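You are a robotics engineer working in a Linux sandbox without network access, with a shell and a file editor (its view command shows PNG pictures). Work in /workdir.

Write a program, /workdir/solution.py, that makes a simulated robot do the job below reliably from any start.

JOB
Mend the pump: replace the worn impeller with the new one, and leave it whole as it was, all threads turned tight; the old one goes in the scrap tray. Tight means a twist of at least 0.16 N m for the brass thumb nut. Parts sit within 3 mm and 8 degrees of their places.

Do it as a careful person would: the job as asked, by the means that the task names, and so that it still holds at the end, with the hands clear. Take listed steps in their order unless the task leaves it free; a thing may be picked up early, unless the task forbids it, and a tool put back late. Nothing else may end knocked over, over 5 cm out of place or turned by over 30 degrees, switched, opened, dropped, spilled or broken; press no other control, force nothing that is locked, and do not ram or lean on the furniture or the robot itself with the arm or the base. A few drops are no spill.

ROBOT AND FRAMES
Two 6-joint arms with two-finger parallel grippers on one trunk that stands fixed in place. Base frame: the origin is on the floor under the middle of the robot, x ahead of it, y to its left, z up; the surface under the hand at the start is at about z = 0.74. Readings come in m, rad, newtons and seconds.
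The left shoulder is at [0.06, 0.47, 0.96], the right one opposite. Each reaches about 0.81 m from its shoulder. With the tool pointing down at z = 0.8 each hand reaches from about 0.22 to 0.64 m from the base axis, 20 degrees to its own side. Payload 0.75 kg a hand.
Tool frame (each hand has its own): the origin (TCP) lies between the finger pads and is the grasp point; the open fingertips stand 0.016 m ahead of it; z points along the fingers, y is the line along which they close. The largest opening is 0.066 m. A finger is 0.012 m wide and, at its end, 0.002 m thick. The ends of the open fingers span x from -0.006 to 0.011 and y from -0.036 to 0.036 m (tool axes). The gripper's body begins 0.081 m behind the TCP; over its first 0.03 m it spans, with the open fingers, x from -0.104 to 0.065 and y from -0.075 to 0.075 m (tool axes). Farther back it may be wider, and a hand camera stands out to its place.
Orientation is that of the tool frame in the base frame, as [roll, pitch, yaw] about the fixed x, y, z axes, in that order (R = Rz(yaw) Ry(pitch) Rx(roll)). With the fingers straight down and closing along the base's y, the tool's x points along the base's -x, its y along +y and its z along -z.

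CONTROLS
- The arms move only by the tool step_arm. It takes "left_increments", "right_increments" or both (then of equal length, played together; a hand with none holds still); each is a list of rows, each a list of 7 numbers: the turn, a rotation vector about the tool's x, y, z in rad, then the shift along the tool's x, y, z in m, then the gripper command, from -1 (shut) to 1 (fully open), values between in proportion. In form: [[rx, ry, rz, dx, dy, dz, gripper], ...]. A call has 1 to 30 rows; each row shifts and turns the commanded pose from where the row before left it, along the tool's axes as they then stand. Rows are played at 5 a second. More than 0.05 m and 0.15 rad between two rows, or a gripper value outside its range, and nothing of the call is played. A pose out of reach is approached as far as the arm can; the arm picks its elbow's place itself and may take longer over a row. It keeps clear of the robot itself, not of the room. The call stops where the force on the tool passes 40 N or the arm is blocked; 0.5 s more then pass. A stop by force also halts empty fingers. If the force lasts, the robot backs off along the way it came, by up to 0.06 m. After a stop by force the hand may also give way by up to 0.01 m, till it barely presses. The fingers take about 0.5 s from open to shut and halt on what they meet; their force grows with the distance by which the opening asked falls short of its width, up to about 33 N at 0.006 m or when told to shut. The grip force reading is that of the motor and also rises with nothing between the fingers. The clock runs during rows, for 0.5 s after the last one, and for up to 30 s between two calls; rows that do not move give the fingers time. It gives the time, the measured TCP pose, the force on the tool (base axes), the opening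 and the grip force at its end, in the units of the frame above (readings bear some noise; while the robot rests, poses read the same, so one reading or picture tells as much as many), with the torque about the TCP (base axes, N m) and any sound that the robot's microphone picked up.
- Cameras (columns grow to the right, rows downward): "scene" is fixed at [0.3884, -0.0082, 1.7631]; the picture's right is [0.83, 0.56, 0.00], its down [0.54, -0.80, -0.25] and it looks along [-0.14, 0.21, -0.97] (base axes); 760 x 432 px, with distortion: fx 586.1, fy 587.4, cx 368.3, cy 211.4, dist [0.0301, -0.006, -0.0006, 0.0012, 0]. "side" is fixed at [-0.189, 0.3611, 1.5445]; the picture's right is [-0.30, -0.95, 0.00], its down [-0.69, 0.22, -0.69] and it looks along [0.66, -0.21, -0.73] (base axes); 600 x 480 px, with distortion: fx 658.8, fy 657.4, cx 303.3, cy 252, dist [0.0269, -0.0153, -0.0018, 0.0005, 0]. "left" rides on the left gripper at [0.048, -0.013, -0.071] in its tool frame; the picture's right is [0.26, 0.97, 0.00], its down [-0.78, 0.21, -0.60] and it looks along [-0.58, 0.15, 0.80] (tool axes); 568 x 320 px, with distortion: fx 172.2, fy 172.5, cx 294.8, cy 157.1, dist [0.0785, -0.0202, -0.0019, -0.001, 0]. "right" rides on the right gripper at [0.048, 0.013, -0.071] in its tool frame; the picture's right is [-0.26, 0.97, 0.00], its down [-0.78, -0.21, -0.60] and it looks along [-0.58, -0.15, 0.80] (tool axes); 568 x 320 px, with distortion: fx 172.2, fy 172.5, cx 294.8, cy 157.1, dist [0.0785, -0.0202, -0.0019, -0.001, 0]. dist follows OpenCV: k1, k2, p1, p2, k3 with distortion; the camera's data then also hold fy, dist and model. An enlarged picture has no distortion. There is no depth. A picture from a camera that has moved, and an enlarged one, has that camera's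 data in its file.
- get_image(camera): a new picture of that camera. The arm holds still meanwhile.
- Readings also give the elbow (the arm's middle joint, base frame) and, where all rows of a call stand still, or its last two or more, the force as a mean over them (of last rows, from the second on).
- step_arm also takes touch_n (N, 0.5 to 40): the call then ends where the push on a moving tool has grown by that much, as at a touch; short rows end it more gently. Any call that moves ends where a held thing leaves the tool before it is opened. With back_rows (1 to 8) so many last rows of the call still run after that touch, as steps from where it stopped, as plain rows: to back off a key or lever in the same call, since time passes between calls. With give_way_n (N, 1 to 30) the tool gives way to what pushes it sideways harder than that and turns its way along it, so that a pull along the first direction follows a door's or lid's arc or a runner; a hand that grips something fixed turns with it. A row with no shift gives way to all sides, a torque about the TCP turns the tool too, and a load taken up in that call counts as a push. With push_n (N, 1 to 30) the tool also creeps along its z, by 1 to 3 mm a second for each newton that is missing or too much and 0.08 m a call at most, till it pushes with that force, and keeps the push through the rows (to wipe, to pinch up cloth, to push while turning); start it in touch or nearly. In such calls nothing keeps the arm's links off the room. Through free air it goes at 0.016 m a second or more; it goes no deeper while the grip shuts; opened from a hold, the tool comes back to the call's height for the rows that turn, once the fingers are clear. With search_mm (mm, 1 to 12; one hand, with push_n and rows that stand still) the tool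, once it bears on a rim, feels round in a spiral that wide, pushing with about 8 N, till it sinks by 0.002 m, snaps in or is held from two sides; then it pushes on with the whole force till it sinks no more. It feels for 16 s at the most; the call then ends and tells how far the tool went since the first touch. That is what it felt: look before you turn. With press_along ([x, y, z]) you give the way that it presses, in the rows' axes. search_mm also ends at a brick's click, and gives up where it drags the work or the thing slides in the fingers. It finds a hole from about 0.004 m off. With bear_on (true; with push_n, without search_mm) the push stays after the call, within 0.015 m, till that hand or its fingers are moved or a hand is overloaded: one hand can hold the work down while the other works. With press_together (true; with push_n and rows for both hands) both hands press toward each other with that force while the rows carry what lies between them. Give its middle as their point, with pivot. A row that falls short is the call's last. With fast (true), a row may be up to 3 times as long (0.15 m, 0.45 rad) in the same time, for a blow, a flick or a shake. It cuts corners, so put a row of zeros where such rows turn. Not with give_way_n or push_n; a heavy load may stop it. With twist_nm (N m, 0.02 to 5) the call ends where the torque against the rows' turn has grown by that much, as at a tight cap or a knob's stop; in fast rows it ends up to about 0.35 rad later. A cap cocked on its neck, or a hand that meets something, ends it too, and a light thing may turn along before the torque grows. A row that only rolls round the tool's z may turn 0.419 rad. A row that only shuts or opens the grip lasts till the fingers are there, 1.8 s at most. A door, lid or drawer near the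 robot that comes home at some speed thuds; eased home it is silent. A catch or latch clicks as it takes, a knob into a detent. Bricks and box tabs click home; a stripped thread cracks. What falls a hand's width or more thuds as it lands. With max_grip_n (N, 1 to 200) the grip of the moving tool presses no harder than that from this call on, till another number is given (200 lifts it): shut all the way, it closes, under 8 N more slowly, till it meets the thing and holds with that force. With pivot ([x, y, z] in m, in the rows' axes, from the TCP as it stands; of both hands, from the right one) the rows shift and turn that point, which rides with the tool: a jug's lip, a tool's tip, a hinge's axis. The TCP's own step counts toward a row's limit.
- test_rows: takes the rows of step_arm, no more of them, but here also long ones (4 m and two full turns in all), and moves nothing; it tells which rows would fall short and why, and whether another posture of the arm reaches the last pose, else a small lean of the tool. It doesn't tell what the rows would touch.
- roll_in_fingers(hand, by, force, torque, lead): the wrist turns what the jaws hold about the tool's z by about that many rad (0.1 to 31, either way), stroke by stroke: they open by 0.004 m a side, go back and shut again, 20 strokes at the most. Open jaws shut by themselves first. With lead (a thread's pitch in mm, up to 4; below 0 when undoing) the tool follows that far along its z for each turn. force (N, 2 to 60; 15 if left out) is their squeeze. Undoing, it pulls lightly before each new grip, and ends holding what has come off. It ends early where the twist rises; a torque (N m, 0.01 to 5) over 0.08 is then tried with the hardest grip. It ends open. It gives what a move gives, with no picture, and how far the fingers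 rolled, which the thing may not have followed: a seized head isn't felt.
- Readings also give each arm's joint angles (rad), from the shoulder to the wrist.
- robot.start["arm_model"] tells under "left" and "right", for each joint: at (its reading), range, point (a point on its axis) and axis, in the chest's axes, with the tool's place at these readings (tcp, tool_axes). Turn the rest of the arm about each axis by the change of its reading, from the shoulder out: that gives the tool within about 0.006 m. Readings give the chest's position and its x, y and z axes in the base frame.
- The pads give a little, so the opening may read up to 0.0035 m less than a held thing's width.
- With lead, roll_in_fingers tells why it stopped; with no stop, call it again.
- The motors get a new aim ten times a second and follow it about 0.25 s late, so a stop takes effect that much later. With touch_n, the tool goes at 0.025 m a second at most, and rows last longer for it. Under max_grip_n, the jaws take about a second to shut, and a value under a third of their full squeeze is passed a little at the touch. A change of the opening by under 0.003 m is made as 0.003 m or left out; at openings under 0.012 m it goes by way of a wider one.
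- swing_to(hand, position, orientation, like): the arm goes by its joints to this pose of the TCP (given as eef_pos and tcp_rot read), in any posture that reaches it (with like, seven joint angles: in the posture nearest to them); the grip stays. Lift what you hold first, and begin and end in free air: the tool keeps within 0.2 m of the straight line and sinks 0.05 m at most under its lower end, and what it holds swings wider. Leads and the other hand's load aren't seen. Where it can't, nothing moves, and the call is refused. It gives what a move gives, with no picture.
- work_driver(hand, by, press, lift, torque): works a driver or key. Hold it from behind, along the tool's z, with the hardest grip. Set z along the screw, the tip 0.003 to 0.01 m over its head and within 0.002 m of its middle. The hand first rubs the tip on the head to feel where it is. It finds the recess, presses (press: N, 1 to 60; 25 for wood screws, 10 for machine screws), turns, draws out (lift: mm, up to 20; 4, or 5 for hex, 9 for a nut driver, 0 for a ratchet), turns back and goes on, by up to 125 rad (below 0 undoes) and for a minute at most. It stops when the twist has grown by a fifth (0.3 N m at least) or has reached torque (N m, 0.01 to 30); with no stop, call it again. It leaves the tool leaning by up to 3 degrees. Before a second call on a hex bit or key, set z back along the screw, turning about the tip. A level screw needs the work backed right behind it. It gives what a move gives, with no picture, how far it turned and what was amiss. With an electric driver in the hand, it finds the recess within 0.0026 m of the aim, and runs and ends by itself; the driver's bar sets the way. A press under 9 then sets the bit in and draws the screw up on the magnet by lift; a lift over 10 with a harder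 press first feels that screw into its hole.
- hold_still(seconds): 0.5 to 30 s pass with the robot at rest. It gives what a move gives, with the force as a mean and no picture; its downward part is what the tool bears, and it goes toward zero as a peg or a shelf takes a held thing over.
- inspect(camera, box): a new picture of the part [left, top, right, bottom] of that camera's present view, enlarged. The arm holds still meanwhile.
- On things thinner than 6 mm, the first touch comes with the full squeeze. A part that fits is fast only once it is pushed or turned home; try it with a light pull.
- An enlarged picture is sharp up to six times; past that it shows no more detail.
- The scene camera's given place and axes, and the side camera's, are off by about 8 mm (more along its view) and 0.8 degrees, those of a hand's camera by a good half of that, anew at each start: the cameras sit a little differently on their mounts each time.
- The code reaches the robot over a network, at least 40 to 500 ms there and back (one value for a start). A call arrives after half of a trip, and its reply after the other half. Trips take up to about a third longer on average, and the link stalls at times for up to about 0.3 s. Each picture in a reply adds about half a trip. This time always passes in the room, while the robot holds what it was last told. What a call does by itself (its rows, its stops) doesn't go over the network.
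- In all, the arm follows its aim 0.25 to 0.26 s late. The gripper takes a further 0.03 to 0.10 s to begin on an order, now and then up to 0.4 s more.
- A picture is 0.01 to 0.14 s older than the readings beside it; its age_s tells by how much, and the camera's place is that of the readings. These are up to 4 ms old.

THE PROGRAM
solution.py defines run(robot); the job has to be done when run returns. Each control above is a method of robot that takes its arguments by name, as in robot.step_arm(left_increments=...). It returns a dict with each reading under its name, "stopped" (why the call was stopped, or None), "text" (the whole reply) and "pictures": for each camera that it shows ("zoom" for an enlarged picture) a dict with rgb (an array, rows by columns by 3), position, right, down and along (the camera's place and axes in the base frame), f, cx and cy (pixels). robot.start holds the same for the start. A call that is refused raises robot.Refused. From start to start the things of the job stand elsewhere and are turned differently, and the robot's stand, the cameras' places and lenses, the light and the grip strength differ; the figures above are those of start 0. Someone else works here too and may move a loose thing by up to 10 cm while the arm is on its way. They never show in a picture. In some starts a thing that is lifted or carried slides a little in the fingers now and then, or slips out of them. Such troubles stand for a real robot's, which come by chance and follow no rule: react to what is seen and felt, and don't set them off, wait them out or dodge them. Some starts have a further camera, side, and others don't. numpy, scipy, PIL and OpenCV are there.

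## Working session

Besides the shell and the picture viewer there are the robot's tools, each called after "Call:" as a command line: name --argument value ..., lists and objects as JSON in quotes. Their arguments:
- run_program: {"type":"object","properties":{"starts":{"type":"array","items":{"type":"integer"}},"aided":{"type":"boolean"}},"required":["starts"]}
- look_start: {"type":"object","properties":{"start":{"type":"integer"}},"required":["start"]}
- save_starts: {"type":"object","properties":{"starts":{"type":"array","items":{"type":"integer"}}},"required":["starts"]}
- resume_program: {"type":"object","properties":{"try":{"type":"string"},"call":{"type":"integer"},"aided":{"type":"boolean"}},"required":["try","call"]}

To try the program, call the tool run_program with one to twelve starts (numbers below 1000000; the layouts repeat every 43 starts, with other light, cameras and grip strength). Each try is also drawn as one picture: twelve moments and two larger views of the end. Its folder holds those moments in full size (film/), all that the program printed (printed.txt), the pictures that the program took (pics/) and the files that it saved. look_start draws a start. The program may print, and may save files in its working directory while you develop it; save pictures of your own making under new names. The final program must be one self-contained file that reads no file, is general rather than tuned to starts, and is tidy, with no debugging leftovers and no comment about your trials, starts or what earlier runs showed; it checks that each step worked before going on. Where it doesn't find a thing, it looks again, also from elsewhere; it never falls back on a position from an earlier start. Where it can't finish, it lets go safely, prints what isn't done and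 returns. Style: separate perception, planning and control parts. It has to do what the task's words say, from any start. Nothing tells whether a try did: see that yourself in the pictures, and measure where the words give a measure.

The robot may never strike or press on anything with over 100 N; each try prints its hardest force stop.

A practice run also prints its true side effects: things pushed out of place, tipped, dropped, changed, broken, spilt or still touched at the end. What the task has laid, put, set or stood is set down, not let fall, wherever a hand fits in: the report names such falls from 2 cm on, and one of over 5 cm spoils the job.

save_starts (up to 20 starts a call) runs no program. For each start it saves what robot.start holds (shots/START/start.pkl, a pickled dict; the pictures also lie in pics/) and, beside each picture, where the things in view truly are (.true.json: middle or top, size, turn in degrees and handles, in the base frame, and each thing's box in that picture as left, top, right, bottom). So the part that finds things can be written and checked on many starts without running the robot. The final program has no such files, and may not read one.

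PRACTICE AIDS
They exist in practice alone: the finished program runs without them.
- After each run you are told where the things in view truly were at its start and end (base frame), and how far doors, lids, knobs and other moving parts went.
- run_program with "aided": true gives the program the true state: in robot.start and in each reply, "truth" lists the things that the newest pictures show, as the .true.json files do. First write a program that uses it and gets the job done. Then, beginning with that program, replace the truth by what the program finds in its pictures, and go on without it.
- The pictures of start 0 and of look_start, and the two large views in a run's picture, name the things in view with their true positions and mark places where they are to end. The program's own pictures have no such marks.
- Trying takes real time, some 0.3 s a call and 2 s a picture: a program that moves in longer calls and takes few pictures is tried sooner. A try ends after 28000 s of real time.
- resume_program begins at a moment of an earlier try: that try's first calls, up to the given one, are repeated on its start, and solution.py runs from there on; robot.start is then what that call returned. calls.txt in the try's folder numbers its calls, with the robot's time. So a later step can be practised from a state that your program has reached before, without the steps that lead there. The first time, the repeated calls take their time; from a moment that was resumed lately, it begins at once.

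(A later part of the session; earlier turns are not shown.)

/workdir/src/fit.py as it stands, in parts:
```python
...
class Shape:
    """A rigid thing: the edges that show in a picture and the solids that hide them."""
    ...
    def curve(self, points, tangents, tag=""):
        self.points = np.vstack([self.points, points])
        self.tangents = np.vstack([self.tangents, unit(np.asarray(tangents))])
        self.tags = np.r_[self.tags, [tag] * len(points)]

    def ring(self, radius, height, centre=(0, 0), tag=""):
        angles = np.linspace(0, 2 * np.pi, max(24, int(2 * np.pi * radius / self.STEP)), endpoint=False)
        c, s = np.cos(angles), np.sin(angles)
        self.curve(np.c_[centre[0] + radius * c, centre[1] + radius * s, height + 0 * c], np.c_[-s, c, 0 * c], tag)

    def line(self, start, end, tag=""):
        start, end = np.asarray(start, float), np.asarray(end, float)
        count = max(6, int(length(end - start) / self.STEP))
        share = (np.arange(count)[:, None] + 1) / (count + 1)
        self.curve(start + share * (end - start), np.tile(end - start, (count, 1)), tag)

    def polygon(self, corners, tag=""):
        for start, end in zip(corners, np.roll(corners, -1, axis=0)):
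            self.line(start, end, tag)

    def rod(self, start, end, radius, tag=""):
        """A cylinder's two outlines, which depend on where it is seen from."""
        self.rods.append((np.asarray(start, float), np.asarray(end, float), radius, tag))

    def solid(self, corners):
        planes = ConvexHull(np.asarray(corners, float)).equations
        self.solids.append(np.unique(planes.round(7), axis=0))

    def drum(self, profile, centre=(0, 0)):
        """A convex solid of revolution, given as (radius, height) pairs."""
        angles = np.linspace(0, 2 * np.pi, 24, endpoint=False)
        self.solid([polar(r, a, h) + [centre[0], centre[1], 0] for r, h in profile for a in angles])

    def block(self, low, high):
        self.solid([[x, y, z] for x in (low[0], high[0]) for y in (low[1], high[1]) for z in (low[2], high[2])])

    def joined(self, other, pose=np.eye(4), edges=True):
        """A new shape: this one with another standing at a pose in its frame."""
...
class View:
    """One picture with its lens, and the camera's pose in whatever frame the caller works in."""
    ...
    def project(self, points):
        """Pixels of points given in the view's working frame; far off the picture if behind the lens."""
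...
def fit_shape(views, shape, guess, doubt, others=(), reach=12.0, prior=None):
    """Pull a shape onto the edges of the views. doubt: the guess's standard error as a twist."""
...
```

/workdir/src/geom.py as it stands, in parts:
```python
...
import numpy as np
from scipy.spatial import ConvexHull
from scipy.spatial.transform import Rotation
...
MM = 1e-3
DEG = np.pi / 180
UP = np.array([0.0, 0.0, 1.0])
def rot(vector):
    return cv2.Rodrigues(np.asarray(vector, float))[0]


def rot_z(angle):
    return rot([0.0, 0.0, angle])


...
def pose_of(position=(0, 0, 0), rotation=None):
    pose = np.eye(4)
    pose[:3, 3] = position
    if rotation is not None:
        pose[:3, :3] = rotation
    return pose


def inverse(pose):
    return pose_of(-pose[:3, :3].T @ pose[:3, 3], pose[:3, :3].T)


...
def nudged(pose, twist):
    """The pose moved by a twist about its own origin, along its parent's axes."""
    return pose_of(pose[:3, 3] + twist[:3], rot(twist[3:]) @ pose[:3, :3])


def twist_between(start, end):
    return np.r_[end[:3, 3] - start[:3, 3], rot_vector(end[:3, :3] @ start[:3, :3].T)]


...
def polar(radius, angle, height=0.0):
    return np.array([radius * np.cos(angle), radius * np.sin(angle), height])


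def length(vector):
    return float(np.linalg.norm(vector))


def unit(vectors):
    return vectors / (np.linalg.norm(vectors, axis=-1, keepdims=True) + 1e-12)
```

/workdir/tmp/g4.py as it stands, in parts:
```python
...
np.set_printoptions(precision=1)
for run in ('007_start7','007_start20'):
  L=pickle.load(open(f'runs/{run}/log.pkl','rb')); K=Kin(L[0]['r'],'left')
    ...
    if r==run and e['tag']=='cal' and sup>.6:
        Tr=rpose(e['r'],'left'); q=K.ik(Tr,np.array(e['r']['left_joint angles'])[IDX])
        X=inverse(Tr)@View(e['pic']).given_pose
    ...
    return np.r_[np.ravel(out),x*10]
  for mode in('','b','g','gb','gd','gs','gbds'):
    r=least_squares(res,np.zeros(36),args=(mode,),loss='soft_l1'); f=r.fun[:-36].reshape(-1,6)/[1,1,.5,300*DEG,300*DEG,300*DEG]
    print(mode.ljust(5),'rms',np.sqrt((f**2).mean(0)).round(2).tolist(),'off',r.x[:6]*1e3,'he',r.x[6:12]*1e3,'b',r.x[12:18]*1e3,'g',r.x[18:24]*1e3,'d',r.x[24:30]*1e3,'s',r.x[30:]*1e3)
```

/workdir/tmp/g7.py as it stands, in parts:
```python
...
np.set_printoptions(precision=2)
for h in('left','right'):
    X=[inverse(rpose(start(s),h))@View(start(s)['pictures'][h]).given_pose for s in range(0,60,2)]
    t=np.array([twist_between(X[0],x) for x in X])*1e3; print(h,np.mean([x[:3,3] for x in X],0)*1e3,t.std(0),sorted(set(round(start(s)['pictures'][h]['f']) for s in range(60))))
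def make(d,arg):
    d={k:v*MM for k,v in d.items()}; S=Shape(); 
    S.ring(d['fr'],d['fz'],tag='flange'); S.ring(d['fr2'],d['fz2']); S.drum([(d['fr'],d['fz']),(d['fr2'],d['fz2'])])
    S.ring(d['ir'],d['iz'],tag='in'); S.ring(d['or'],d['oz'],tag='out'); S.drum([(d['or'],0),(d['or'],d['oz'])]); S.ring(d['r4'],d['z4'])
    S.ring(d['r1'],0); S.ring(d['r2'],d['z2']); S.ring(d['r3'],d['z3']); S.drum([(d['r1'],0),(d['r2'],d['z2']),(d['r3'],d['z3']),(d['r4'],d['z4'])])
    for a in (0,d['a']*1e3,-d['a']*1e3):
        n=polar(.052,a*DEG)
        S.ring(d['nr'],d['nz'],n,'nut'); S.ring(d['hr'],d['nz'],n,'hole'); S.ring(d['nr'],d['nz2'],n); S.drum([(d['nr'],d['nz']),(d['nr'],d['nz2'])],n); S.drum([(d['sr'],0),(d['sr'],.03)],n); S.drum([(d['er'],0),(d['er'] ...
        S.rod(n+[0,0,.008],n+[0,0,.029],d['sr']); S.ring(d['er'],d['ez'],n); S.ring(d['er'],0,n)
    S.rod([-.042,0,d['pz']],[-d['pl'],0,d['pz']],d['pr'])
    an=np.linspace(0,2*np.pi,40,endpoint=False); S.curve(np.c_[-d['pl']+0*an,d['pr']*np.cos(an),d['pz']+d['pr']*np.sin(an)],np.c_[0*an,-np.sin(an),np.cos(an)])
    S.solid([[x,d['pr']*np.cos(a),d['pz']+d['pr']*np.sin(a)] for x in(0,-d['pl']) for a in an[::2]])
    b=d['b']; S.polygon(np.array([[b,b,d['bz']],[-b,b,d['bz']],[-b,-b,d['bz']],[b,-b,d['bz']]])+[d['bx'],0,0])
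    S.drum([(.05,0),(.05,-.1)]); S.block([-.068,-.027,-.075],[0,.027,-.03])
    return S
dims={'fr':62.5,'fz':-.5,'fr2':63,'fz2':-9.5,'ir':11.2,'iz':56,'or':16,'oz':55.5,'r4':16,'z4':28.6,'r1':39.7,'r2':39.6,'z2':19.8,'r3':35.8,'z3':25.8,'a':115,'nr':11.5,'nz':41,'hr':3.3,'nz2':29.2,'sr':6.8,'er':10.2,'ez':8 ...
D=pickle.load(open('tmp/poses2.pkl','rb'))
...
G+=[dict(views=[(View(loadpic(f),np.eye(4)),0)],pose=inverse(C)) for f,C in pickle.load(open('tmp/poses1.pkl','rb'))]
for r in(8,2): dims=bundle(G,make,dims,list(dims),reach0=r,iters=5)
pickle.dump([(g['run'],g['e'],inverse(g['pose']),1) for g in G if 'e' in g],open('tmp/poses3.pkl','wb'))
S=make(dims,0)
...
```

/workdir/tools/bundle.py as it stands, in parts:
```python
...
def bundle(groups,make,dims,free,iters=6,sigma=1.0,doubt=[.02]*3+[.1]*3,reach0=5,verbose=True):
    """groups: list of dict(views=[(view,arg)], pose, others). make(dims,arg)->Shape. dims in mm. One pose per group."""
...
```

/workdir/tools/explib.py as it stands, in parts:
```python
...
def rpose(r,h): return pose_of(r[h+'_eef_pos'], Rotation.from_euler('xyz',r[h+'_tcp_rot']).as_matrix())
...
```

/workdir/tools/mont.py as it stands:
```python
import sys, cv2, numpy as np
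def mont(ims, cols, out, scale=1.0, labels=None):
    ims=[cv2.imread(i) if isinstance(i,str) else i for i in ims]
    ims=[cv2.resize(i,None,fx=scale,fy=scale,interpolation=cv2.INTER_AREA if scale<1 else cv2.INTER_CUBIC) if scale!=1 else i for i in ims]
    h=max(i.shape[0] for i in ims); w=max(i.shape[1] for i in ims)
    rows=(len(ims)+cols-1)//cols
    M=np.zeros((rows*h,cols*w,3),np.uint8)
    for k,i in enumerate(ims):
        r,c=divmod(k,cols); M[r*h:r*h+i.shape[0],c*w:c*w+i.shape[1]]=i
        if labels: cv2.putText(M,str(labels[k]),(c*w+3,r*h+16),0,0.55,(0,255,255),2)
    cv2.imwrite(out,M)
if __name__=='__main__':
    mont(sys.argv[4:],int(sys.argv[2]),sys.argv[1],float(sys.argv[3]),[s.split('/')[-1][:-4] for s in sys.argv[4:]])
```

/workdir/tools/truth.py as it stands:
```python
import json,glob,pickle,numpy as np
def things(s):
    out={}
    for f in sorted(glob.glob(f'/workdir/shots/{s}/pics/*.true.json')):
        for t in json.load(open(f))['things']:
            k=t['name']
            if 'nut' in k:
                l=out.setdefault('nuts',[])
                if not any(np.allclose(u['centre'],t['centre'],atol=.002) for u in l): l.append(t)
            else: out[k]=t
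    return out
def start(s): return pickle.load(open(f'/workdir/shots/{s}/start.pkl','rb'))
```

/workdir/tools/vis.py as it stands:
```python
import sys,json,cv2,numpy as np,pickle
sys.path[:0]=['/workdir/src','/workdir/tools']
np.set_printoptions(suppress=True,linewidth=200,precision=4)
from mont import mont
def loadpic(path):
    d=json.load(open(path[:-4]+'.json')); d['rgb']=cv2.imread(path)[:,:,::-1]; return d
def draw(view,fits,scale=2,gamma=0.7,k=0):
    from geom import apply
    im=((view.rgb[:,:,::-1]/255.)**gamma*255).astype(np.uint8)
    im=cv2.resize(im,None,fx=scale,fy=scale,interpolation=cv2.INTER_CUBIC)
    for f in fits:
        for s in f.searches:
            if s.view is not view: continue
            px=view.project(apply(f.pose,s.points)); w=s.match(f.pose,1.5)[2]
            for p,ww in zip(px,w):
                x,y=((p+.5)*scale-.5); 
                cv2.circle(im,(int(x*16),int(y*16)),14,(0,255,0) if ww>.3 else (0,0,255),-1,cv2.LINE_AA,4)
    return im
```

View /workdir/tmp/a.png

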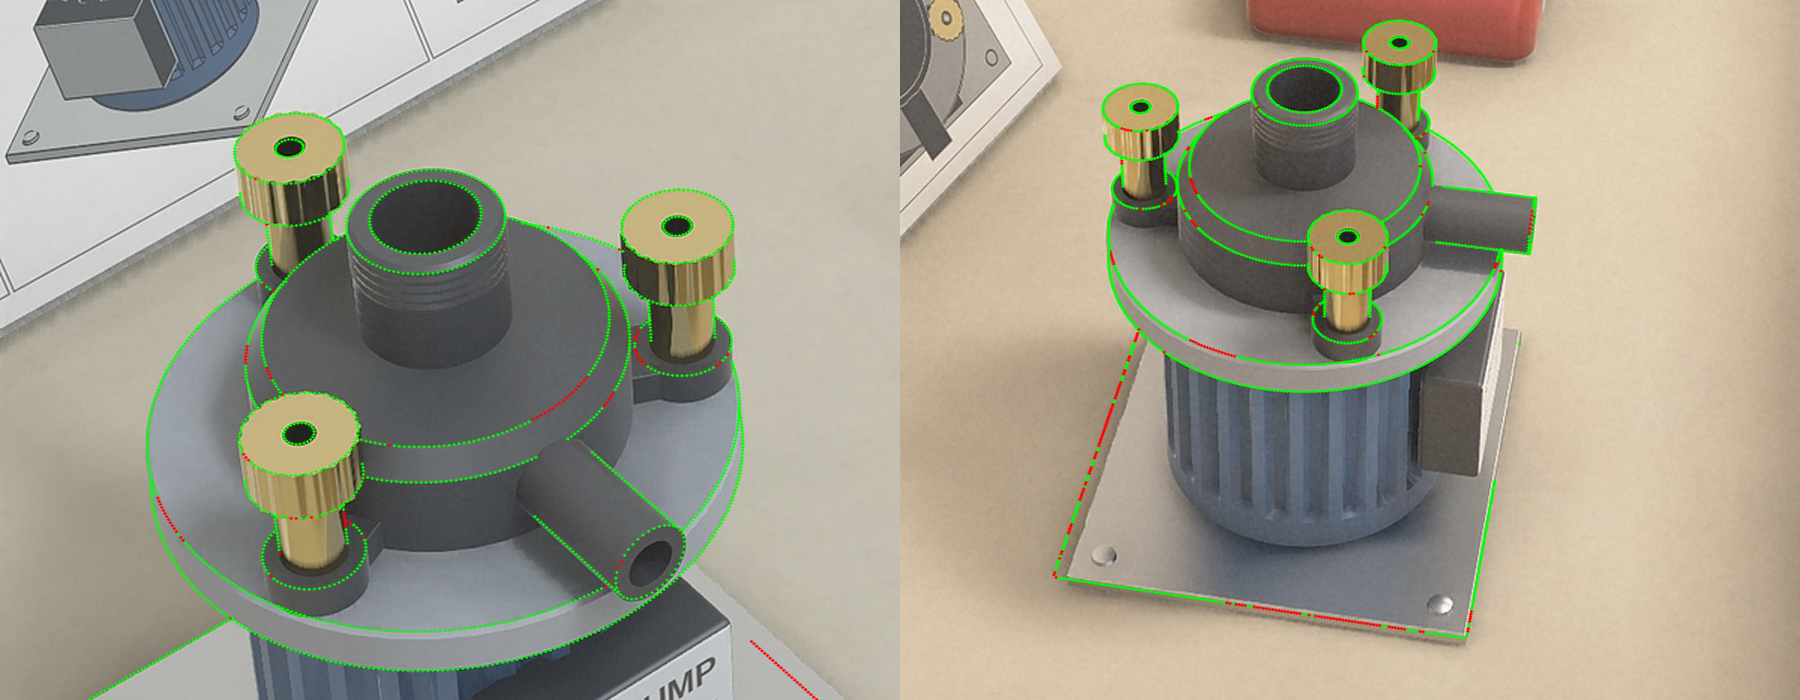

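```bash
cd /workdir; python3 - <<'E'
s=open('tmp/g7.py').read()
s=s[:s.index("for h in('left'")]+s[s.index("def make"):]
s=s.replace("'fr':62.5,'fz':-.5,'fr2':63,'fz2':-9.5","'fr':62.8,'fz':-.8,'fr2':62.8,'fz2':-10.2").replace("'b':65,'bz':-100,'bx':0","'b':64.5,'bz':-100,'bx':0").replace("'pl':74,'pr':9","'pl':72,'pr':8.7").replace("poses2","poses3").replace("for r in(8,2): dims=bundle(G,make,dims,list(dims),reach0=r,iters=5)","for r in(2,): dims=bundle(G,make,dims,[k for k in dims if k not in('nz','r4','z4','bx','a')],reach0=r,iters=8)").replace("open('tmp/poses3.pkl','wb')","open('tmp/poses4.pkl','wb')")
open('tmp/g7.py','w').write(s)
s=open('tmp/g4.py').read()
s=s.replace('poses2','poses4').replace("for run in ('007_start7','007_start20'):","for run,use in [(r,u) for r in('007_start7','007_start20') for u in(0,1)]:").replace("Tr=rpose(e['r'],'left');","Tr=rpose(e['r'],'left') if not use else View(e['pic']).given_pose@inverse(inverse(rpose(L[0]['r'],'left'))@View(L[0]['r']['pictures']['left']).given_pose);").replace("('','b','g','gb','gd','gs','gbds')","('b','gb','gbd')").replace(",'s',r.x[30:]*1e3","")
open('tmp/g4.py','w').write(s)
E
python3 tmp/g7.py; python3 tmp/g4.py
```

```text
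rms 0.513 support 0.671 fr=62.92(0.01), fz=-1.12(0.02), fr2=62.93(0.01), fz2=-10.22(0.03), ir=11.28(0.01), iz=56.13(0.02), or=16.09(0.01), oz=54.95(0.02), r1=39.85(0.01), r2=39.95(0.01), z2=19.87(0.02), r3=35.99(0.00), z3=26.00(0.01), nr=11.62(0.00), hr=2.98(0.01), nz2=29.15(0.02), sr=6.67(0.00), er=10.39(0.01), ez=7.84(0.02), pz=12.26(0.02), pl=71.94(0.01), pr=8.65(0.01), b=64.67(0.01), bz=-99.32(0.06)
[ 48.9 -12.  -70.3] [0.6 0.7 0.3]
b     rms [0.18, 0.24, 0.24, 0.13, 0.07, 0.06] off [-13.1   2.7  -8.2  71.   30.    4.6] he [-2.6  0.5 -1.4  8.   9.2 -4.6] b [-6.6 -6.2 -1.4  6.5 -0.4 -8.6] g [0. 0. 0. 0. 0. 0.] d [0. 0. 0. 0. 0. 0.]
gb    rms [0.19, 0.25, 0.22, 0.12, 0.07, 0.06] off [-12.9   2.   -7.   71.4  30.2   4.8] he [-2.6  0.5 -1.3  8.   9.2 -4.8] b [-7.2 -5.8 -2.4  7.9  1.3 -8.3] g [ 0.  -0.6 -0.3 -5.4  3.3  0.2] d [0. 0. 0. 0. 0. 0.]
gbd   rms [0.18, 0.25, 0.22, 0.12, 0.07, 0.05] off [-12.9   1.5  -6.3  71.5  30.8   5. ] he [-2.6  0.4 -1.2  8.   9.2 -5. ] b [-7.5 -5.6 -2.8  8.6  2.2 -8.3] g [ 0.  -0.9  0.1 -7.5  2.7  0.1] d [ 0.  -0.3 -0.1  0.3  0.   0.7]
[ 49.1 -12.6 -70.3] [0. 0. 0.]
b     rms [0.14, 0.23, 0.28, 0.13, 0.07, 0.04] off [-13.1   2.4  -8.9  70.8  30.6   4.3] he [-1.7  1.2 -0.9  9.7  8.7 -4.4] b [-7.3 -6.3 -1.4  5.5 -2.1 -8.3] g [0. 0. 0. 0. 0. 0.] d [0. 0. 0. 0. 0. 0.]
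gb    rms [0.14, 0.25, 0.27, 0.11, 0.06, 0.04] off [-12.9   0.2  -6.7  71.3  30.8   4.6] he [-1.7  1.2 -0.9  9.7  8.7 -4.6] b [-8.1 -5.7 -2.4  6.9 -0.1 -8. ] g [ 0.  -1.1 -0.2 -6.4  4.3  0.2] d [0. 0. 0. 0. 0. 0.]
gbd   rms [0.15, 0.24, 0.26, 0.11, 0.06, 0.04] off [-12.9   0.2  -7.8  71.5  31.2   4.7] he [-1.7  1.2 -0.8  9.7  8.7 -4.7] b [-8.3 -5.7 -2.6  7.3  0.7 -7.9] g [ 0.  -1.2 -0.8 -7.8  5.4  0.2] d [ 0.1 -0.2 -0.3  0.3 -0.2  0.5]
[ 47.3 -12.8 -70.8] [0.5 0.4 0.2]
b     rms [0.19, 0.16, 0.25, 0.12, 0.08, 0.04] off [ -5.3 -10.2  -5.8  33.4  -7.8 -12.2] he [-2.4  1.6  1.2 -2.8 -6.4 12.1] b [  2.4  -3.3   4.    1.7 -11.8  -5.1] g [0. 0. 0. 0. 0. 0.] d [0. 0. 0. 0. 0. 0.]
gb    rms [0.19, 0.18, 0.25, 0.12, 0.07, 0.04] off [ -5.2 -11.   -7.1  33.6  -7.5 -12. ] he [-2.4  1.6  1.  -2.8 -6.4 12. ] b [  2.   -3.1   3.9   2.2 -11.   -5. ] g [ 0.  -0.3 -1.6 -2.1  5.1 -0.4] d [0. 0. 0. 0. 0. 0.]
gbd   rms [0.18, 0.18, 0.25, 0.12, 0.07, 0.04] off [ -5.2 -11.5  -7.3  33.6  -7.3 -12. ] he [-2.4  1.6  1.  -2.8 -6.4 11.9] b [  2.   -3.1   4.    2.2 -11.1  -5. ] g [ 0.  -0.5 -1.7 -2.2  5.1 -0.4] d [-0.2 -0.   0.2 -0.1  0.1  0.1]
[ 47.5 -12.8 -70.7] [0. 0. 0.]
b     rms [0.2, 0.18, 0.23, 0.12, 0.06, 0.04] off [ -5.6  -9.6  -4.8  34.2  -8.4 -12.6] he [-3.2  1.5  1.3 -2.  -8.3 12.6] b [  3.3  -3.4   3.1   1.5 -12.2  -5.8] g [0. 0. 0. 0. 0. 0.] d [0. 0. 0. 0. 0. 0.]
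gb    rms [0.2, 0.2, 0.23, 0.12, 0.06, 0.04] off [ -5.5 -10.2  -7.2  34.3  -8.3 -12.5] he [-3.2  1.5  1.3 -2.  -8.2 12.5] b [  3.1  -3.2   2.8   2.1 -11.5  -5.7] g [-0.  -0.4 -2.  -2.   3.3 -0.3] d [0. 0. 0. 0. 0. 0.]
gbd   rms [0.19, 0.19, 0.24, 0.12, 0.06, 0.04] off [ -5.5 -10.   -7.4  34.   -8.5 -12.6] he [-3.2  1.5  1.3 -2.  -8.2 12.5] b [  3.1  -3.2   2.6   2.3 -11.4  -5.7] g [ 0.  -0.4 -2.2 -2.   3.6 -0.4] d [ 0.2 -0.2 -0.2  0.5 -0.2 -0.1]
```

```bash
cd /workdir
cat >> tmp/g4.py <<'E'
  if not use:
    r=least_squares(res,np.zeros(36),args=('b',),loss='soft_l1'); pickle.dump(nudged(X0,r.x[6:12]),open(f'tmp/he_{run}.pkl','wb'))
E
python3 tmp/g4.py >/dev/null
cat > tmp/g6.py <<'E'
import sys; sys.path.insert(0,'/workdir/tools')
from bundle import *
exec(open('tools/explib.py').read())
np.set_printoptions(precision=2)
def make(d,arg):
    w,h=arg; S=Shape()
    for s,n in((-1,'m'),(1,'p')):
        P=lambda x,y,z:np.array([x*MM,s*(w/2*(1+d['k']/66)+y*MM),z*MM])
        g=lambda k:d[k+n]
        A,B,C=P(g('xb')+9.5,g('ya'),g('za')),P(g('xb'),g('yb'),g('za')),P(g('xc'),g('yc'),-10)
        if (s>0)==(h=='left') or w>.035: S.line(A,B); S.line(B,C)
        S.line(P(g('xd'),g('yd'),14),P(g('xe'),g('ye'),-15))
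    return S
groups=[]
base=dict(za=16,xb=-2,xc=-5.5,xd=9,yd=1.5,xe=16,ye=11,ya=0,yb=0,yc=0)
dims={k+n:v for k,v in base.items() for n in 'mp'}; dims['k']=0
rng=np.random.default_rng(0)
for run in ('007_start7','007_start20'):
  L=pickle.load(open(f'runs/{run}/log.pkl','rb'))
  for h in('left','right'):
    vs=[]
    for e in L:
        if e.get('tag')=='fingz' and e['h']==h and e['r'][h+'_grip_width']>.02:
            v=View(e['pic']); X=inverse(rpose(e['r'],h))@v.given_pose; v.pose=np.eye(4); vs.append((v,(e['r'][h+'_grip_width'],h)))
    if h=='left': X=pickle.load(open(f'tmp/he_{run}.pkl','rb'))
    for v,_ in vs: v.pose=X
    groups.append(dict(views=vs,pose=np.eye(4),prior=np.eye(4),doubt=[.004]*3+[.008]*3 if h=='right' else [.00003,.00003,.0001,.0002,.0002,.01],h=h,X=X))
for r in(40,20,10,5,2): dims=bundle([g for g in groups if g['h']=='left'],make,dims,list(dims),reach0=r,iters=8,verbose=r==2)
for g in groups:
  if g['h']=='right':
    v,arg=g['views'][0]; S=make(dims,arg)
    F=max((fit_shape([v],S,nudged(g['pose'],rng.normal(size=6)*[.002,.002,.002,0,0,0]),g['doubt'],reach=25,prior=g['prior']) for k in range(20)),key=lambda F:F.support); g['pose']=F.pose; print(F.support)
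for r in(10,5,2): dims=bundle(groups,make,dims,list(dims),reach0=r,iters=8,verbose=r==2)
for g in groups: print(g['h'],twist_between(np.eye(4),g['pose'])*1e3)
E
python3 tmp/g6.py
```

```text
rms 0.285 support 0.823 zam=16.80(1.06), zap=18.16(1.04), xbm=-2.46(0.63), xbp=-2.48(0.58), xcm=-36.43(1.92), xcp=-12.54(0.99), xdm=7.92(0.46), xdp=9.00(0.48), ydm=4.15(0.84), ydp=1.73(1.52), xem=13.54(0.48), xep=14.91(0.51), yem=17.18(0.83), yep=14.62(1.48), yam=-0.49(0.18), yap=0.12(0.20), ybm=-0.70(0.17), ybp=0.17(0.18), ycm=11.31(0.40), ycp=3.05(0.30), k=2.03(0.77)
0.7112815140270117
0.7069018995327632
rms 0.094 support 0.926 zam=18.57(1.16), zap=18.45(1.15), xbm=-2.59(0.64), xbp=-2.79(0.63), xcm=-12.70(1.04), xcp=-13.13(1.05), xdm=8.49(0.34), xdp=8.03(0.29), ydm=3.12(0.64), ydp=4.68(0.73), xem=14.38(0.35), xep=13.93(0.31), yem=15.75(0.63), yep=17.24(0.77), yam=-0.32(0.17), yap=0.27(0.17), ybm=-0.37(0.16), ybp=0.22(0.16), ycm=2.41(0.10), ycp=3.12(0.28), k=2.11(0.87)
left [-0.    0.   -0.03  0.    0.   -3.58]
right [-0.73 -0.06  1.05  5.44 -1.41 -0.66]
left [ 0.   -0.    0.03 -0.   -0.    0.85]
right [-6.39  1.38  4.47 -2.64 -1.88 -4.77]
```

```bash
cd /workdir; cat >> tmp/g6.py <<'E'
dims['k']=0
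dims=bundle(groups,make,dims,[k for k in dims if k!='k'],reach0=3,iters=15)
for g in groups: print(g['h'],twist_between(np.eye(4),g['pose'])*1e3)
d2={k:(dims[k+'m']+dims[k+'p'])/2 for k in base}; d2['k']=0; d2['dy']=0
def make2(d,arg):
    e={k+n:d[k] for k in base for n in 'mp'}; e['k']=d['k']; S=make(e,arg); S.points[:,1]+=d['dy']*MM; return S
d2=bundle(groups,make2,d2,[k for k in d2 if k!='k'],reach0=3,iters=15)
d2=bundle(groups,make2,d2,[k for k in d2],reach0=3,iters=15)
for g in groups: print(g['h'],twist_between(np.eye(4),g['pose'])*1e3)
E
python3 tmp/g6.py | tail -11
```

```text
rms 0.096 support 0.926 zam=15.81(0.29), zap=15.69(0.20), xbm=-1.09(0.19), xbp=-1.29(0.15), xcm=-10.20(0.25), xcp=-10.63(0.24), xdm=9.13(0.23), xdp=8.65(0.13), ydm=2.17(0.52), ydp=3.06(0.31), xem=14.99(0.24), xep=14.56(0.16), yem=14.86(0.50), yep=15.58(0.38), yam=0.04(0.08), yap=-0.08(0.09), ybm=-0.01(0.07), ybp=-0.13(0.08), ycm=2.49(0.09), ycp=2.48(0.10)
left [ 0.01  0.   -0.03 -0.    0.   -3.67]
right [-0.58  0.66  1.06  5.45 -1.8  -0.84]
left [-0.01 -0.    0.03  0.    0.    0.77]
right [-6.16  2.1   4.36 -2.51 -2.01 -4.88]
rms 0.105 support 0.925 za=15.77(0.17), xb=-1.23(0.10), xc=-10.36(0.15), xd=8.82(0.07), yd=2.76(0.20), xe=14.76(0.07), ye=15.19(0.20), ya=-0.01(0.06), yb=-0.06(0.05), yc=2.45(0.06), dy=-0.05(0.03)
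rms 0.103 support 0.925 za=18.35(1.47), xb=-2.62(0.80), xc=-12.69(1.32), xd=8.23(0.34), yd=3.93(0.69), xe=14.18(0.34), ye=16.38(0.69), ya=-0.01(0.06), yb=-0.06(0.05), yc=2.71(0.15), k=1.96(1.12), dy=0.28(0.19)
left [-0.    0.   -0.03  0.01  0.   -1.24]
right [-0.68  0.    1.08  6.66 -1.65  1.72]
left [ 0.   -0.    0.03  0.   -0.    3.35]
right [-6.33  1.45  4.49 -1.31 -2.1  -2.47]
```

```bash
cd /workdir
python3 - <<'E'
import sys; sys.path.insert(0,'/workdir/tools')
from vis import *
IDX=[0,1,3,4,5,6]
np.set_printoptions(precision=2)
for run in ('007_start7','007_start20'):
    L=[e for e in pickle.load(open(f'runs/{run}/log.pkl','rb')) if e['kind']=='go' and e['h']=='left']
    R=[]
    for a,b in zip(L,L[1:]):
        if b['tag']=='cal':
            q=np.array(b['r']['left_joint angles'])[IDX]; R.append((b['q']-a['q'],(b['q']-q)*1e3,q,b['r']['t']-a['r']['t']))
    for j in range(6):
      for s in(1,-1):
        x=[(round(float(.3059*np.sin(q[1]+.197)+.3*np.sin(q[1]+q[2])),2),int(e[j])) for d,e,q,t in R if d[j]*s>.04]
        print(j,s,' '.join(f'{a}:{b}' for a,b in sorted(x)) if j in(1,2) else sorted(b for a,b in x))
    print([round(r[3],1) for r in R[:10]])
E
```

```text
0 1 []
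0 -1 []
1 1 
1 -1 
2 1 
2 -1 
3 1 []
3 -1 []
4 1 []
4 -1 []
5 1 []
5 -1 []
[]
0 1 []
0 -1 []
1 1 
1 -1 
2 1 
2 -1 
3 1 []
3 -1 []
4 1 []
4 -1 []
5 1 []
5 -1 []
[]
```

```bash
cd /workdir; python3 - <<'E'
import sys; sys.path.insert(0,'/workdir/tools')
from vis import *
IDX=[0,1,3,4,5,6]
np.set_printoptions(precision=2)
for run in ('007_start7','007_start20'):
    L=[e for e in pickle.load(open(f'runs/{run}/log.pkl','rb')) if e.get('tag')=='cal']
    R=[]
    for a,b in zip(L,L[1:]):
            q=np.array(b['r']['left_joint angles'])[IDX]; R.append((b['q']-a['q'],(b['q']-q)*1e3,q,b['r']['t']-a['r']['t']))
    for j in range(6):
      for s in(1,-1):
        x=[(round(float(.3059*np.sin(q[1]+.197)+.3*np.sin(q[1]+q[2])),2),int(e[j])) for d,e,q,t in R if d[j]*s>.04]
        print(j,s,' '.join(f'{a}:{b}' for a,b in sorted(x)) if j in(1,2) else sorted(b for a,b in x))
    print([round(r[3],1) for r in R[:10]])
E
```

```text
0 1 [-1, -1, 0, 0, 0, 0, 1, 2, 3, 3, 3, 4]
0 -1 [-5, -5, -4, -4, -3, -2, -2, -2, -1, -1, 0, 0, 0, 3]
1 1 0.36:16 0.38:9 0.39:11 0.39:16 0.4:13 0.43:12 0.44:9 0.46:10 0.47:2 0.47:6 0.5:3 0.52:-3 0.52:0 0.52:3 0.54:-16 0.54:8
1 -1 0.23:-10 0.25:-10 0.3:-15 0.35:-21 0.36:-21 0.37:-16 0.38:-24 0.38:-22 0.43:-26 0.44:-29 0.45:-31
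2 1 0.23:4 0.25:6 0.3:7 0.35:12 0.36:5 0.38:7 0.38:11 0.43:8 0.44:11 0.45:15
2 -1 0.36:-10 0.37:-15 0.38:-10 0.38:-2 0.39:-14 0.39:-9 0.39:-3 0.4:-7 0.43:-8 0.44:-2 0.46:-3 0.47:1 0.47:9 0.5:7 0.52:3 0.52:10 0.52:14 0.54:-4 0.54:41
3 1 [-2, -2, -1, -1, 0, 0, 0, 0, 0, 2, 2, 2, 2, 2, 3, 5, 6]
3 -1 [-3, -2, 0, 0, 1, 1, 1, 2, 2, 3, 5]
4 1 [-19, -9, -9, -5, -4, -2, 1, 1, 2, 4, 4, 5, 5]
4 -1 [-13, -13, -10, -9, -9, -9, -7, -7, -7, -5, -5, -4, -4, -2, -2]
5 1 [-2, -1, -1, 0, 0, 0, 0, 0, 0, 2, 3, 6, 7]
5 -1 [-10, -10, -9, -8, -7, -7, -6, -6, -4, -4, -3, -3, -1, 0, 1]
[9.0, 4.2, 9.2, 5.4, 8.4, 5.7, 3.9, 5.1, 5.7, 8.0]
0 1 [-8, -2, -2, -1, -1, -1, 0, 0, 0, 0, 0, 2, 4]
0 -1 [-7, -7, -6, -6, -5, -5, -5, -4, -4, -3, -3, -1, -1]
1 1 0.36:15 0.38:5 0.39:7 0.39:7 0.4:8 0.43:5 0.43:6 0.44:11 0.46:5 0.47:2 0.5:3 0.52:0 0.52:0 0.52:13 0.54:-2 0.54:6
1 -1 0.23:-8 0.25:-8 0.3:-13 0.35:-18 0.36:-16 0.37:-20 0.38:-22 0.38:-17 0.44:-25 0.45:-26 0.46:-23
2 1 0.23:4 0.25:1 0.3:2 0.35:5 0.36:1 0.38:1 0.38:8 0.44:5 0.45:7 0.46:4
2 -1 0.36:-13 0.37:-7 0.38:-10 0.38:-6 0.39:-13 0.39:-8 0.39:-7 0.4:-7 0.43:-5 0.43:-5 0.44:-11 0.46:-5 0.47:-4 0.5:-6 0.52:-21 0.52:0 0.52:0 0.54:-8 0.54:7
3 1 [3, 4, 5, 5, 5, 5, 6, 7, 7, 7, 8, 8, 9, 11, 11, 14]
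3 -1 [-2, 0, 0, 2, 4, 4, 6, 6, 6, 6, 6, 7]
4 1 [-8, -7, -2, -2, -2, -1, -1, -1, 0, 0, 0, 1, 2, 11]
4 -1 [-8, -8, -7, -7, -7, -6, -6, -4, -4, -3, -2, -1, 0, 0]
5 1 [-5, -4, -4, -3, -1, -1, -1, 0, 0, 0, 1, 1, 3, 4]
5 -1 [-16, -10, -9, -6, -6, -6, -5, -5, -4, -3, -2, -2, -1, -1]
[7.9, 9.0, 5.2, 8.2, 5.5, 3.8, 4.9, 5.6, 7.7, 6.3]
```

```bash
cd /workdir; cat > src/parts.py <<'E'
from fit import *

# ---------------------------------------------------------------------------
# Perception: the parts. Each stands on its own origin with z up; the pump's
# origin is the middle of its flange's top face, with the spout toward -x.
# ---------------------------------------------------------------------------

FLANGE_HEIGHT = 104 * MM
STUDS = [polar(52 * MM, angle * DEG) for angle in (0, 115, -115)]
EAR_HEIGHT = 8 * MM
NUT_HEIGHT = 33 * MM
COVER_HEIGHT = 56 * MM


def mm(*values):
    return np.array(values, float) * MM


def nut_shape():
    nut = Shape()
    nut.ring(11.6 * MM, NUT_HEIGHT, tag="head")
    nut.ring(3 * MM, NUT_HEIGHT, tag="bore")
    nut.ring(11.6 * MM, 21.1 * MM, tag="neck")
    nut.ring(6.7 * MM, 0, tag="foot")
    nut.rod(mm(0, 0, 0), mm(0, 0, 21), 6.7 * MM, "shank")
    nut.drum(mm((11.6, 21.1), (11.6, 33)))
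    nut.drum(mm((6.7, 0), (6.7, 22)))
    return nut


def cover_shape():
    cover = Shape()
    dome = mm((39.9, 0), (39.95, 19.9), (36, 26), (16, 29))
    for radius, height in dome[:3]:
        cover.ring(radius, height, tag="dome")
    cover.drum(dome)
    cover.ring(11.3 * MM, COVER_HEIGHT, tag="inlet")
    cover.ring(16.1 * MM, 55 * MM, tag="inlet")
    cover.drum(mm((16.1, 20), (16.1, 55), (15, 56)))
    for stud in STUDS:
        cover.ring(10.4 * MM, EAR_HEIGHT, stud, "ear")
        cover.ring(10.4 * MM, 0, stud, "ear")
        cover.drum(mm((10.4, 0), (10.4, 8)), stud)
        cover.solid(mm(*[(x, y, z) for x in (36, 48) for y in (-7, 7) for z in (0, 8)]) @ rot_z(np.arctan2(stud[1], stud[0])).T)
    angles = np.linspace(0, 2 * np.pi, 48, endpoint=False)
    mouth = mm(*[(-72, 8.65 * np.cos(a), 12.2 + 8.65 * np.sin(a)) for a in angles])
    cover.curve(mouth, np.roll(mouth, 1, axis=0) - np.roll(mouth, -1, axis=0), "spout")
    cover.rod(mm(-41, 0, 12.2), mm(-72, 0, 12.2), 8.65 * MM, "spout")
    cover.solid(np.vstack([mouth[::2], mouth[::2] * [0, 1, 1]]))
    return cover


def body_shape():
    body = Shape()
    body.ring(62.9 * MM, -1.1 * MM, tag="flange")
    body.ring(62.9 * MM, -10.2 * MM, tag="flange")
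    body.drum(mm((62, 0), (62.9, -1.1), (62.9, -10.2)))
    body.drum(mm((48, -10), (48, -100)))
    body.block(mm(-68, -27, -75), mm(0, 27, -28))
    body.polygon(mm((64.8, 64.8, -99.5), (-64.8, 64.8, -99.5), (-64.8, -64.8, -99.5), (64.8, -64.8, -99.5)), "plate")
    return body


def finger_shape(opening):
    """Both fingers in the tool's frame."""
    fingers = Shape()
    for side in (-1, 1):
        def at(*corners):
            return (mm(*corners) + [0, opening / 2, 0]) * [1, side, 1]
        tip_near, tip_far, heel, back_tip, back = at((8.3, 0, 15.8), (-1.23, 0, 15.8), (-10.36, 2.45, -10),
                                                     (8.82, 2.76, 14), (14.76, 15.19, -15))
        fingers.line(tip_near, tip_far, "tip")
        fingers.line(tip_far, heel, "tip")
        fingers.line(back_tip, back, "tip")
        fingers.solid(at((8.4, 0, 15.8), (-1.23, 0, 15.8), (8.4, 1.9, 15.8), (-1.23, 1.9, 15.8),
                         (19.4, 5, -37.5), (19.4, 24.8, -37.5), (-20, 5, -37.5), (-20, 24.8, -37.5)))
        fingers.solid(at(*[(x, y, z) for y in (5.5, 32) for x, z in
                           ((19, -36), (27, -40), (32.5, -48), (32.5, -56), (26, -62), (-27, -62), (-20, -36))]))
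    return fingers


NUT, COVER, BODY = nut_shape(), cover_shape(), body_shape()
E
cat > src/kin.py <<'E'
from geom import *

# ---------------------------------------------------------------------------
# Planning: the arm's kinematics and their calibration
# ---------------------------------------------------------------------------

MOVING_JOINTS = [0, 1, 3, 4, 5, 6]


class Chain:
    """The arm as its motors report it: waist, shoulder, elbow and a spherical wrist."""

    def __init__(self, start, side):
        model = start["arm_model"][side]
        points = np.array(model["point"])[MOVING_JOINTS]
        at = np.array(model["at"])[MOVING_JOINTS]
        self.limits = np.array(model["range"])[MOVING_JOINTS]
        self.shoulder = points[1] + np.round(start["chest position"], 3)
        upper, fore = points[2] - points[1], points[4] - points[2]
        self.upper, self.fore, self.hand = length(upper), length(fore), length(model["tcp"] - points[4])
        self.crank = at[2] - np.arccos(unit(upper) @ unit(fore))
        mirror = np.sign(model["axis"][0][2])
        self.signs = np.array([mirror, 1, 1, mirror, 1, mirror])

    def links(self, joints):
        """The elbow, the wrist and the tool's pose."""
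        waist, shoulder, elbow, roll, pitch, spin = joints * self.signs
        heading = rot_z(waist)
        elbow_at = self.shoulder + heading @ rot([0, shoulder + self.crank, 0]) @ UP * self.upper
        forearm = heading @ rot([0, shoulder + elbow, 0])
        wrist_at = elbow_at + forearm[:, 2] * self.fore
        axes = forearm @ rot_z(roll) @ rot([0, pitch, 0]) @ rot_z(spin)
        return elbow_at, wrist_at, pose_of(wrist_at + axes[:, 2] * self.hand, axes)

    def forward(self, joints):
        return self.links(joints)[2]

    def inverse(self, pose):
        """Joint angles with the elbow up; a pose out of reach gives the stretched arm."""
        wrist = pose[:3, 3] - pose[:3, 2] * self.hand - self.shoulder
        waist = np.arctan2(wrist[1], wrist[0])
        cosine = (wrist @ wrist - self.upper ** 2 - self.fore ** 2) / (2 * self.upper * self.fore)
        bend = np.arccos(np.clip(cosine, -1, 1))
        raised = np.arctan2(self.fore * np.sin(bend), self.upper + self.fore * np.cos(bend))
        shoulder = np.arctan2(np.hypot(wrist[0], wrist[1]), wrist[2]) - raised - self.crank
        elbow = bend + self.crank
        rest = (rot_z(waist) @ rot([0, shoulder + elbow, 0])).T @ pose[:3, :3]
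        roll, pitch = np.arctan2(rest[1, 2], rest[0, 2]), np.arccos(np.clip(rest[2, 2], -1, 1))
        return np.array([waist, shoulder, elbow, roll, pitch, np.arctan2(rest[2, 1], -rest[2, 0])]) * self.signs


class Calibration:
    """Where the tool truly is: offsets of the joints, of the arm's stand and of the camera on the hand."""

    JOINT_DOUBT = np.array([0.02, 0.02, 0.02, 0.06, 0.05, 0.03])
    STAND_DOUBT = np.array([0.012, 0.012, 0.006, 0.01, 0.01, 0.02])
    SIGHT_NOISE = np.array([0.25 * MM] * 3 + [0.12 * DEG] * 3)

    def __init__(self, chain, mount):
        self.chain = chain
        self.first_mount, self.mount_doubt = mount, np.array([4 * MM] * 3 + [0.5 * DEG] * 3)
        self.sightings = []
        self.set_values(np.zeros(18))

    def set_values(self, values):
        self.values = values
        self.offsets = values[:6]
        self.stand = nudged(pose_of(self.chain.shoulder), values[6:12]) @ pose_of(-self.chain.shoulder)
        self.mount = nudged(self.first_mount, values[12:])

    def set_mount(self, mount):
        self.first_mount, self.mount_doubt = mount, np.array([0.15 * MM] * 3 + [0.12 * DEG] * 3)
        self.set_values(np.r_[self.values[:12], np.zeros(6)])

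    def tool(self, joints):
        return self.stand @ self.chain.forward(joints + self.offsets)

    def camera(self, joints):
        return self.tool(joints) @ self.mount

    def joints(self, pose):
        return self.chain.inverse(inverse(self.stand) @ pose) - self.offsets

    def add_sighting(self, joints, landmark, seen, information):
        """The landmark, whose true pose is known, was seen at a pose in the camera's frame."""
        spread = np.linalg.inv(information) + np.diag(self.SIGHT_NOISE ** 2)
        self.sightings.append((joints, landmark, seen, np.linalg.cholesky(np.linalg.inv(spread)).T))
        self.solve()

    def misfit(self, values):
        self.set_values(values)
        misses = [weight @ twist_between(landmark, self.camera(joints) @ seen)
                  for joints, landmark, seen, weight in self.sightings]
        softened = [miss / (1 + miss @ miss / 36) ** 0.25 for miss in misses]
        return np.concatenate(softened + [values / np.r_[self.JOINT_DOUBT, self.STAND_DOUBT, self.mount_doubt]])

    def solve(self):
        self.set_values(least_squares(self.misfit, self.values, x_scale=1e-3, max_nfev=30).x)
E
sed -i 's/^from scipy.spatial import ConvexHull/from scipy.optimize import least_squares\n&/' src/geom.py
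python3 - <<'E'
import sys; sys.path.insert(0,'/workdir/tools')
from vis import *
from kin import *
from parts import *
exec(open('tools/explib.py').read())
L=pickle.load(open('runs/007_start7/log.pkl','rb'))
for h in('left','right'):
    C=Chain(L[0]['r'],h); print(C.upper,C.fore,C.hand,C.crank,C.shoulder)
    D=np.array([C.inverse(rpose(e['r'],h))-np.array(e['r'][h+'_joint angles'])[IDX] for e in L if e['kind']=='go' and e['h']==h]); print(D.mean(0)*1e3,D.std(0)*1e3)
    print(max(np.abs(C.forward(C.inverse(rpose(e['r'],h)))-rpose(e['r'],h)).max() for e in L if e['kind']=='go' and e['h']==h))
# pixel offset test: full picture against zoom from the same place
S=BODY.joined(COVER)
for s in STUDS: S=S.joined(NUT,pose_of(s+[0,0,.008]))
P=dict(pickle.load(open('tmp/poses1.pkl','rb')))
for f,C in list(P.items())[:7]:
    n=int(f[-12:-9]); z=View(loadpic(f),np.eye(4)); v=View(loadpic(f[:-12]+'%03d_left.png'%(n-1)),np.eye(4))
    Fz=fit_shape([z],S,inverse(C),[.02]*3+[.1]*3,reach=4); Fv=fit_shape([v],S,Fz.pose,[.02]*3+[.1]*3,reach=4)
    print(v.project(Fv.pose[:3,3])-v.project(Fz.pose[:3,3]),twist_between(Fz.pose,Fv.pose)*1e3,round(Fz.support,2),round(Fv.support,2))
E
```

```text
0.30582789277631295 0.3000118830979866 0.1997084625147367 0.19596322705395175 [0.06 0.47 0.96]
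[-0.0706 -0.0728  0.3445 -0.2485 -0.8039  1.0563] [0.5499 0.7759 1.1918 0.651  1.1009 0.7887]
6.661338147750939e-16
0.30585970640148075 0.29998526630486366 0.19981251212073786 0.19624028593901743 [ 0.06 -0.47  0.96]
[ 0.4533 -0.1711  0.2548 -0.3508 -0.665   0.8869] [0.9709 0.6629 0.7154 1.0528 0.7691 1.0538]
4.440892098500626e-16
[ 0.1138 -0.3609] [ 0.1516 -0.5339  0.2058 12.918  12.5899  7.9129] 0.71 0.7
[-0.1623 -0.2532] [-0.1549 -0.4545  0.5393 -0.3851 -4.1687 -1.0485] 0.73 0.72
[-0.1496 -0.2826] [-0.1571 -0.3856  0.2921  2.5594 -0.7825  1.0294] 0.74 0.74
[-0.136  -0.2494] [-0.1528 -0.3796  0.3623  0.6851 -0.4413  1.0186] 0.74 0.74
[-0.1533 -0.3411] [-0.162  -0.4284  0.2481  3.9204 -1.2057  0.6101] 0.72 0.71
[-0.3584 -0.2968] [-0.3477 -0.282   0.0074  2.5861 -1.901  -3.3341] 0.73 0.71
[-0.1151 -0.3688] [-0.1214 -0.4295  0.1856  5.5288  0.4979  2.2972] 0.71 0.71
```

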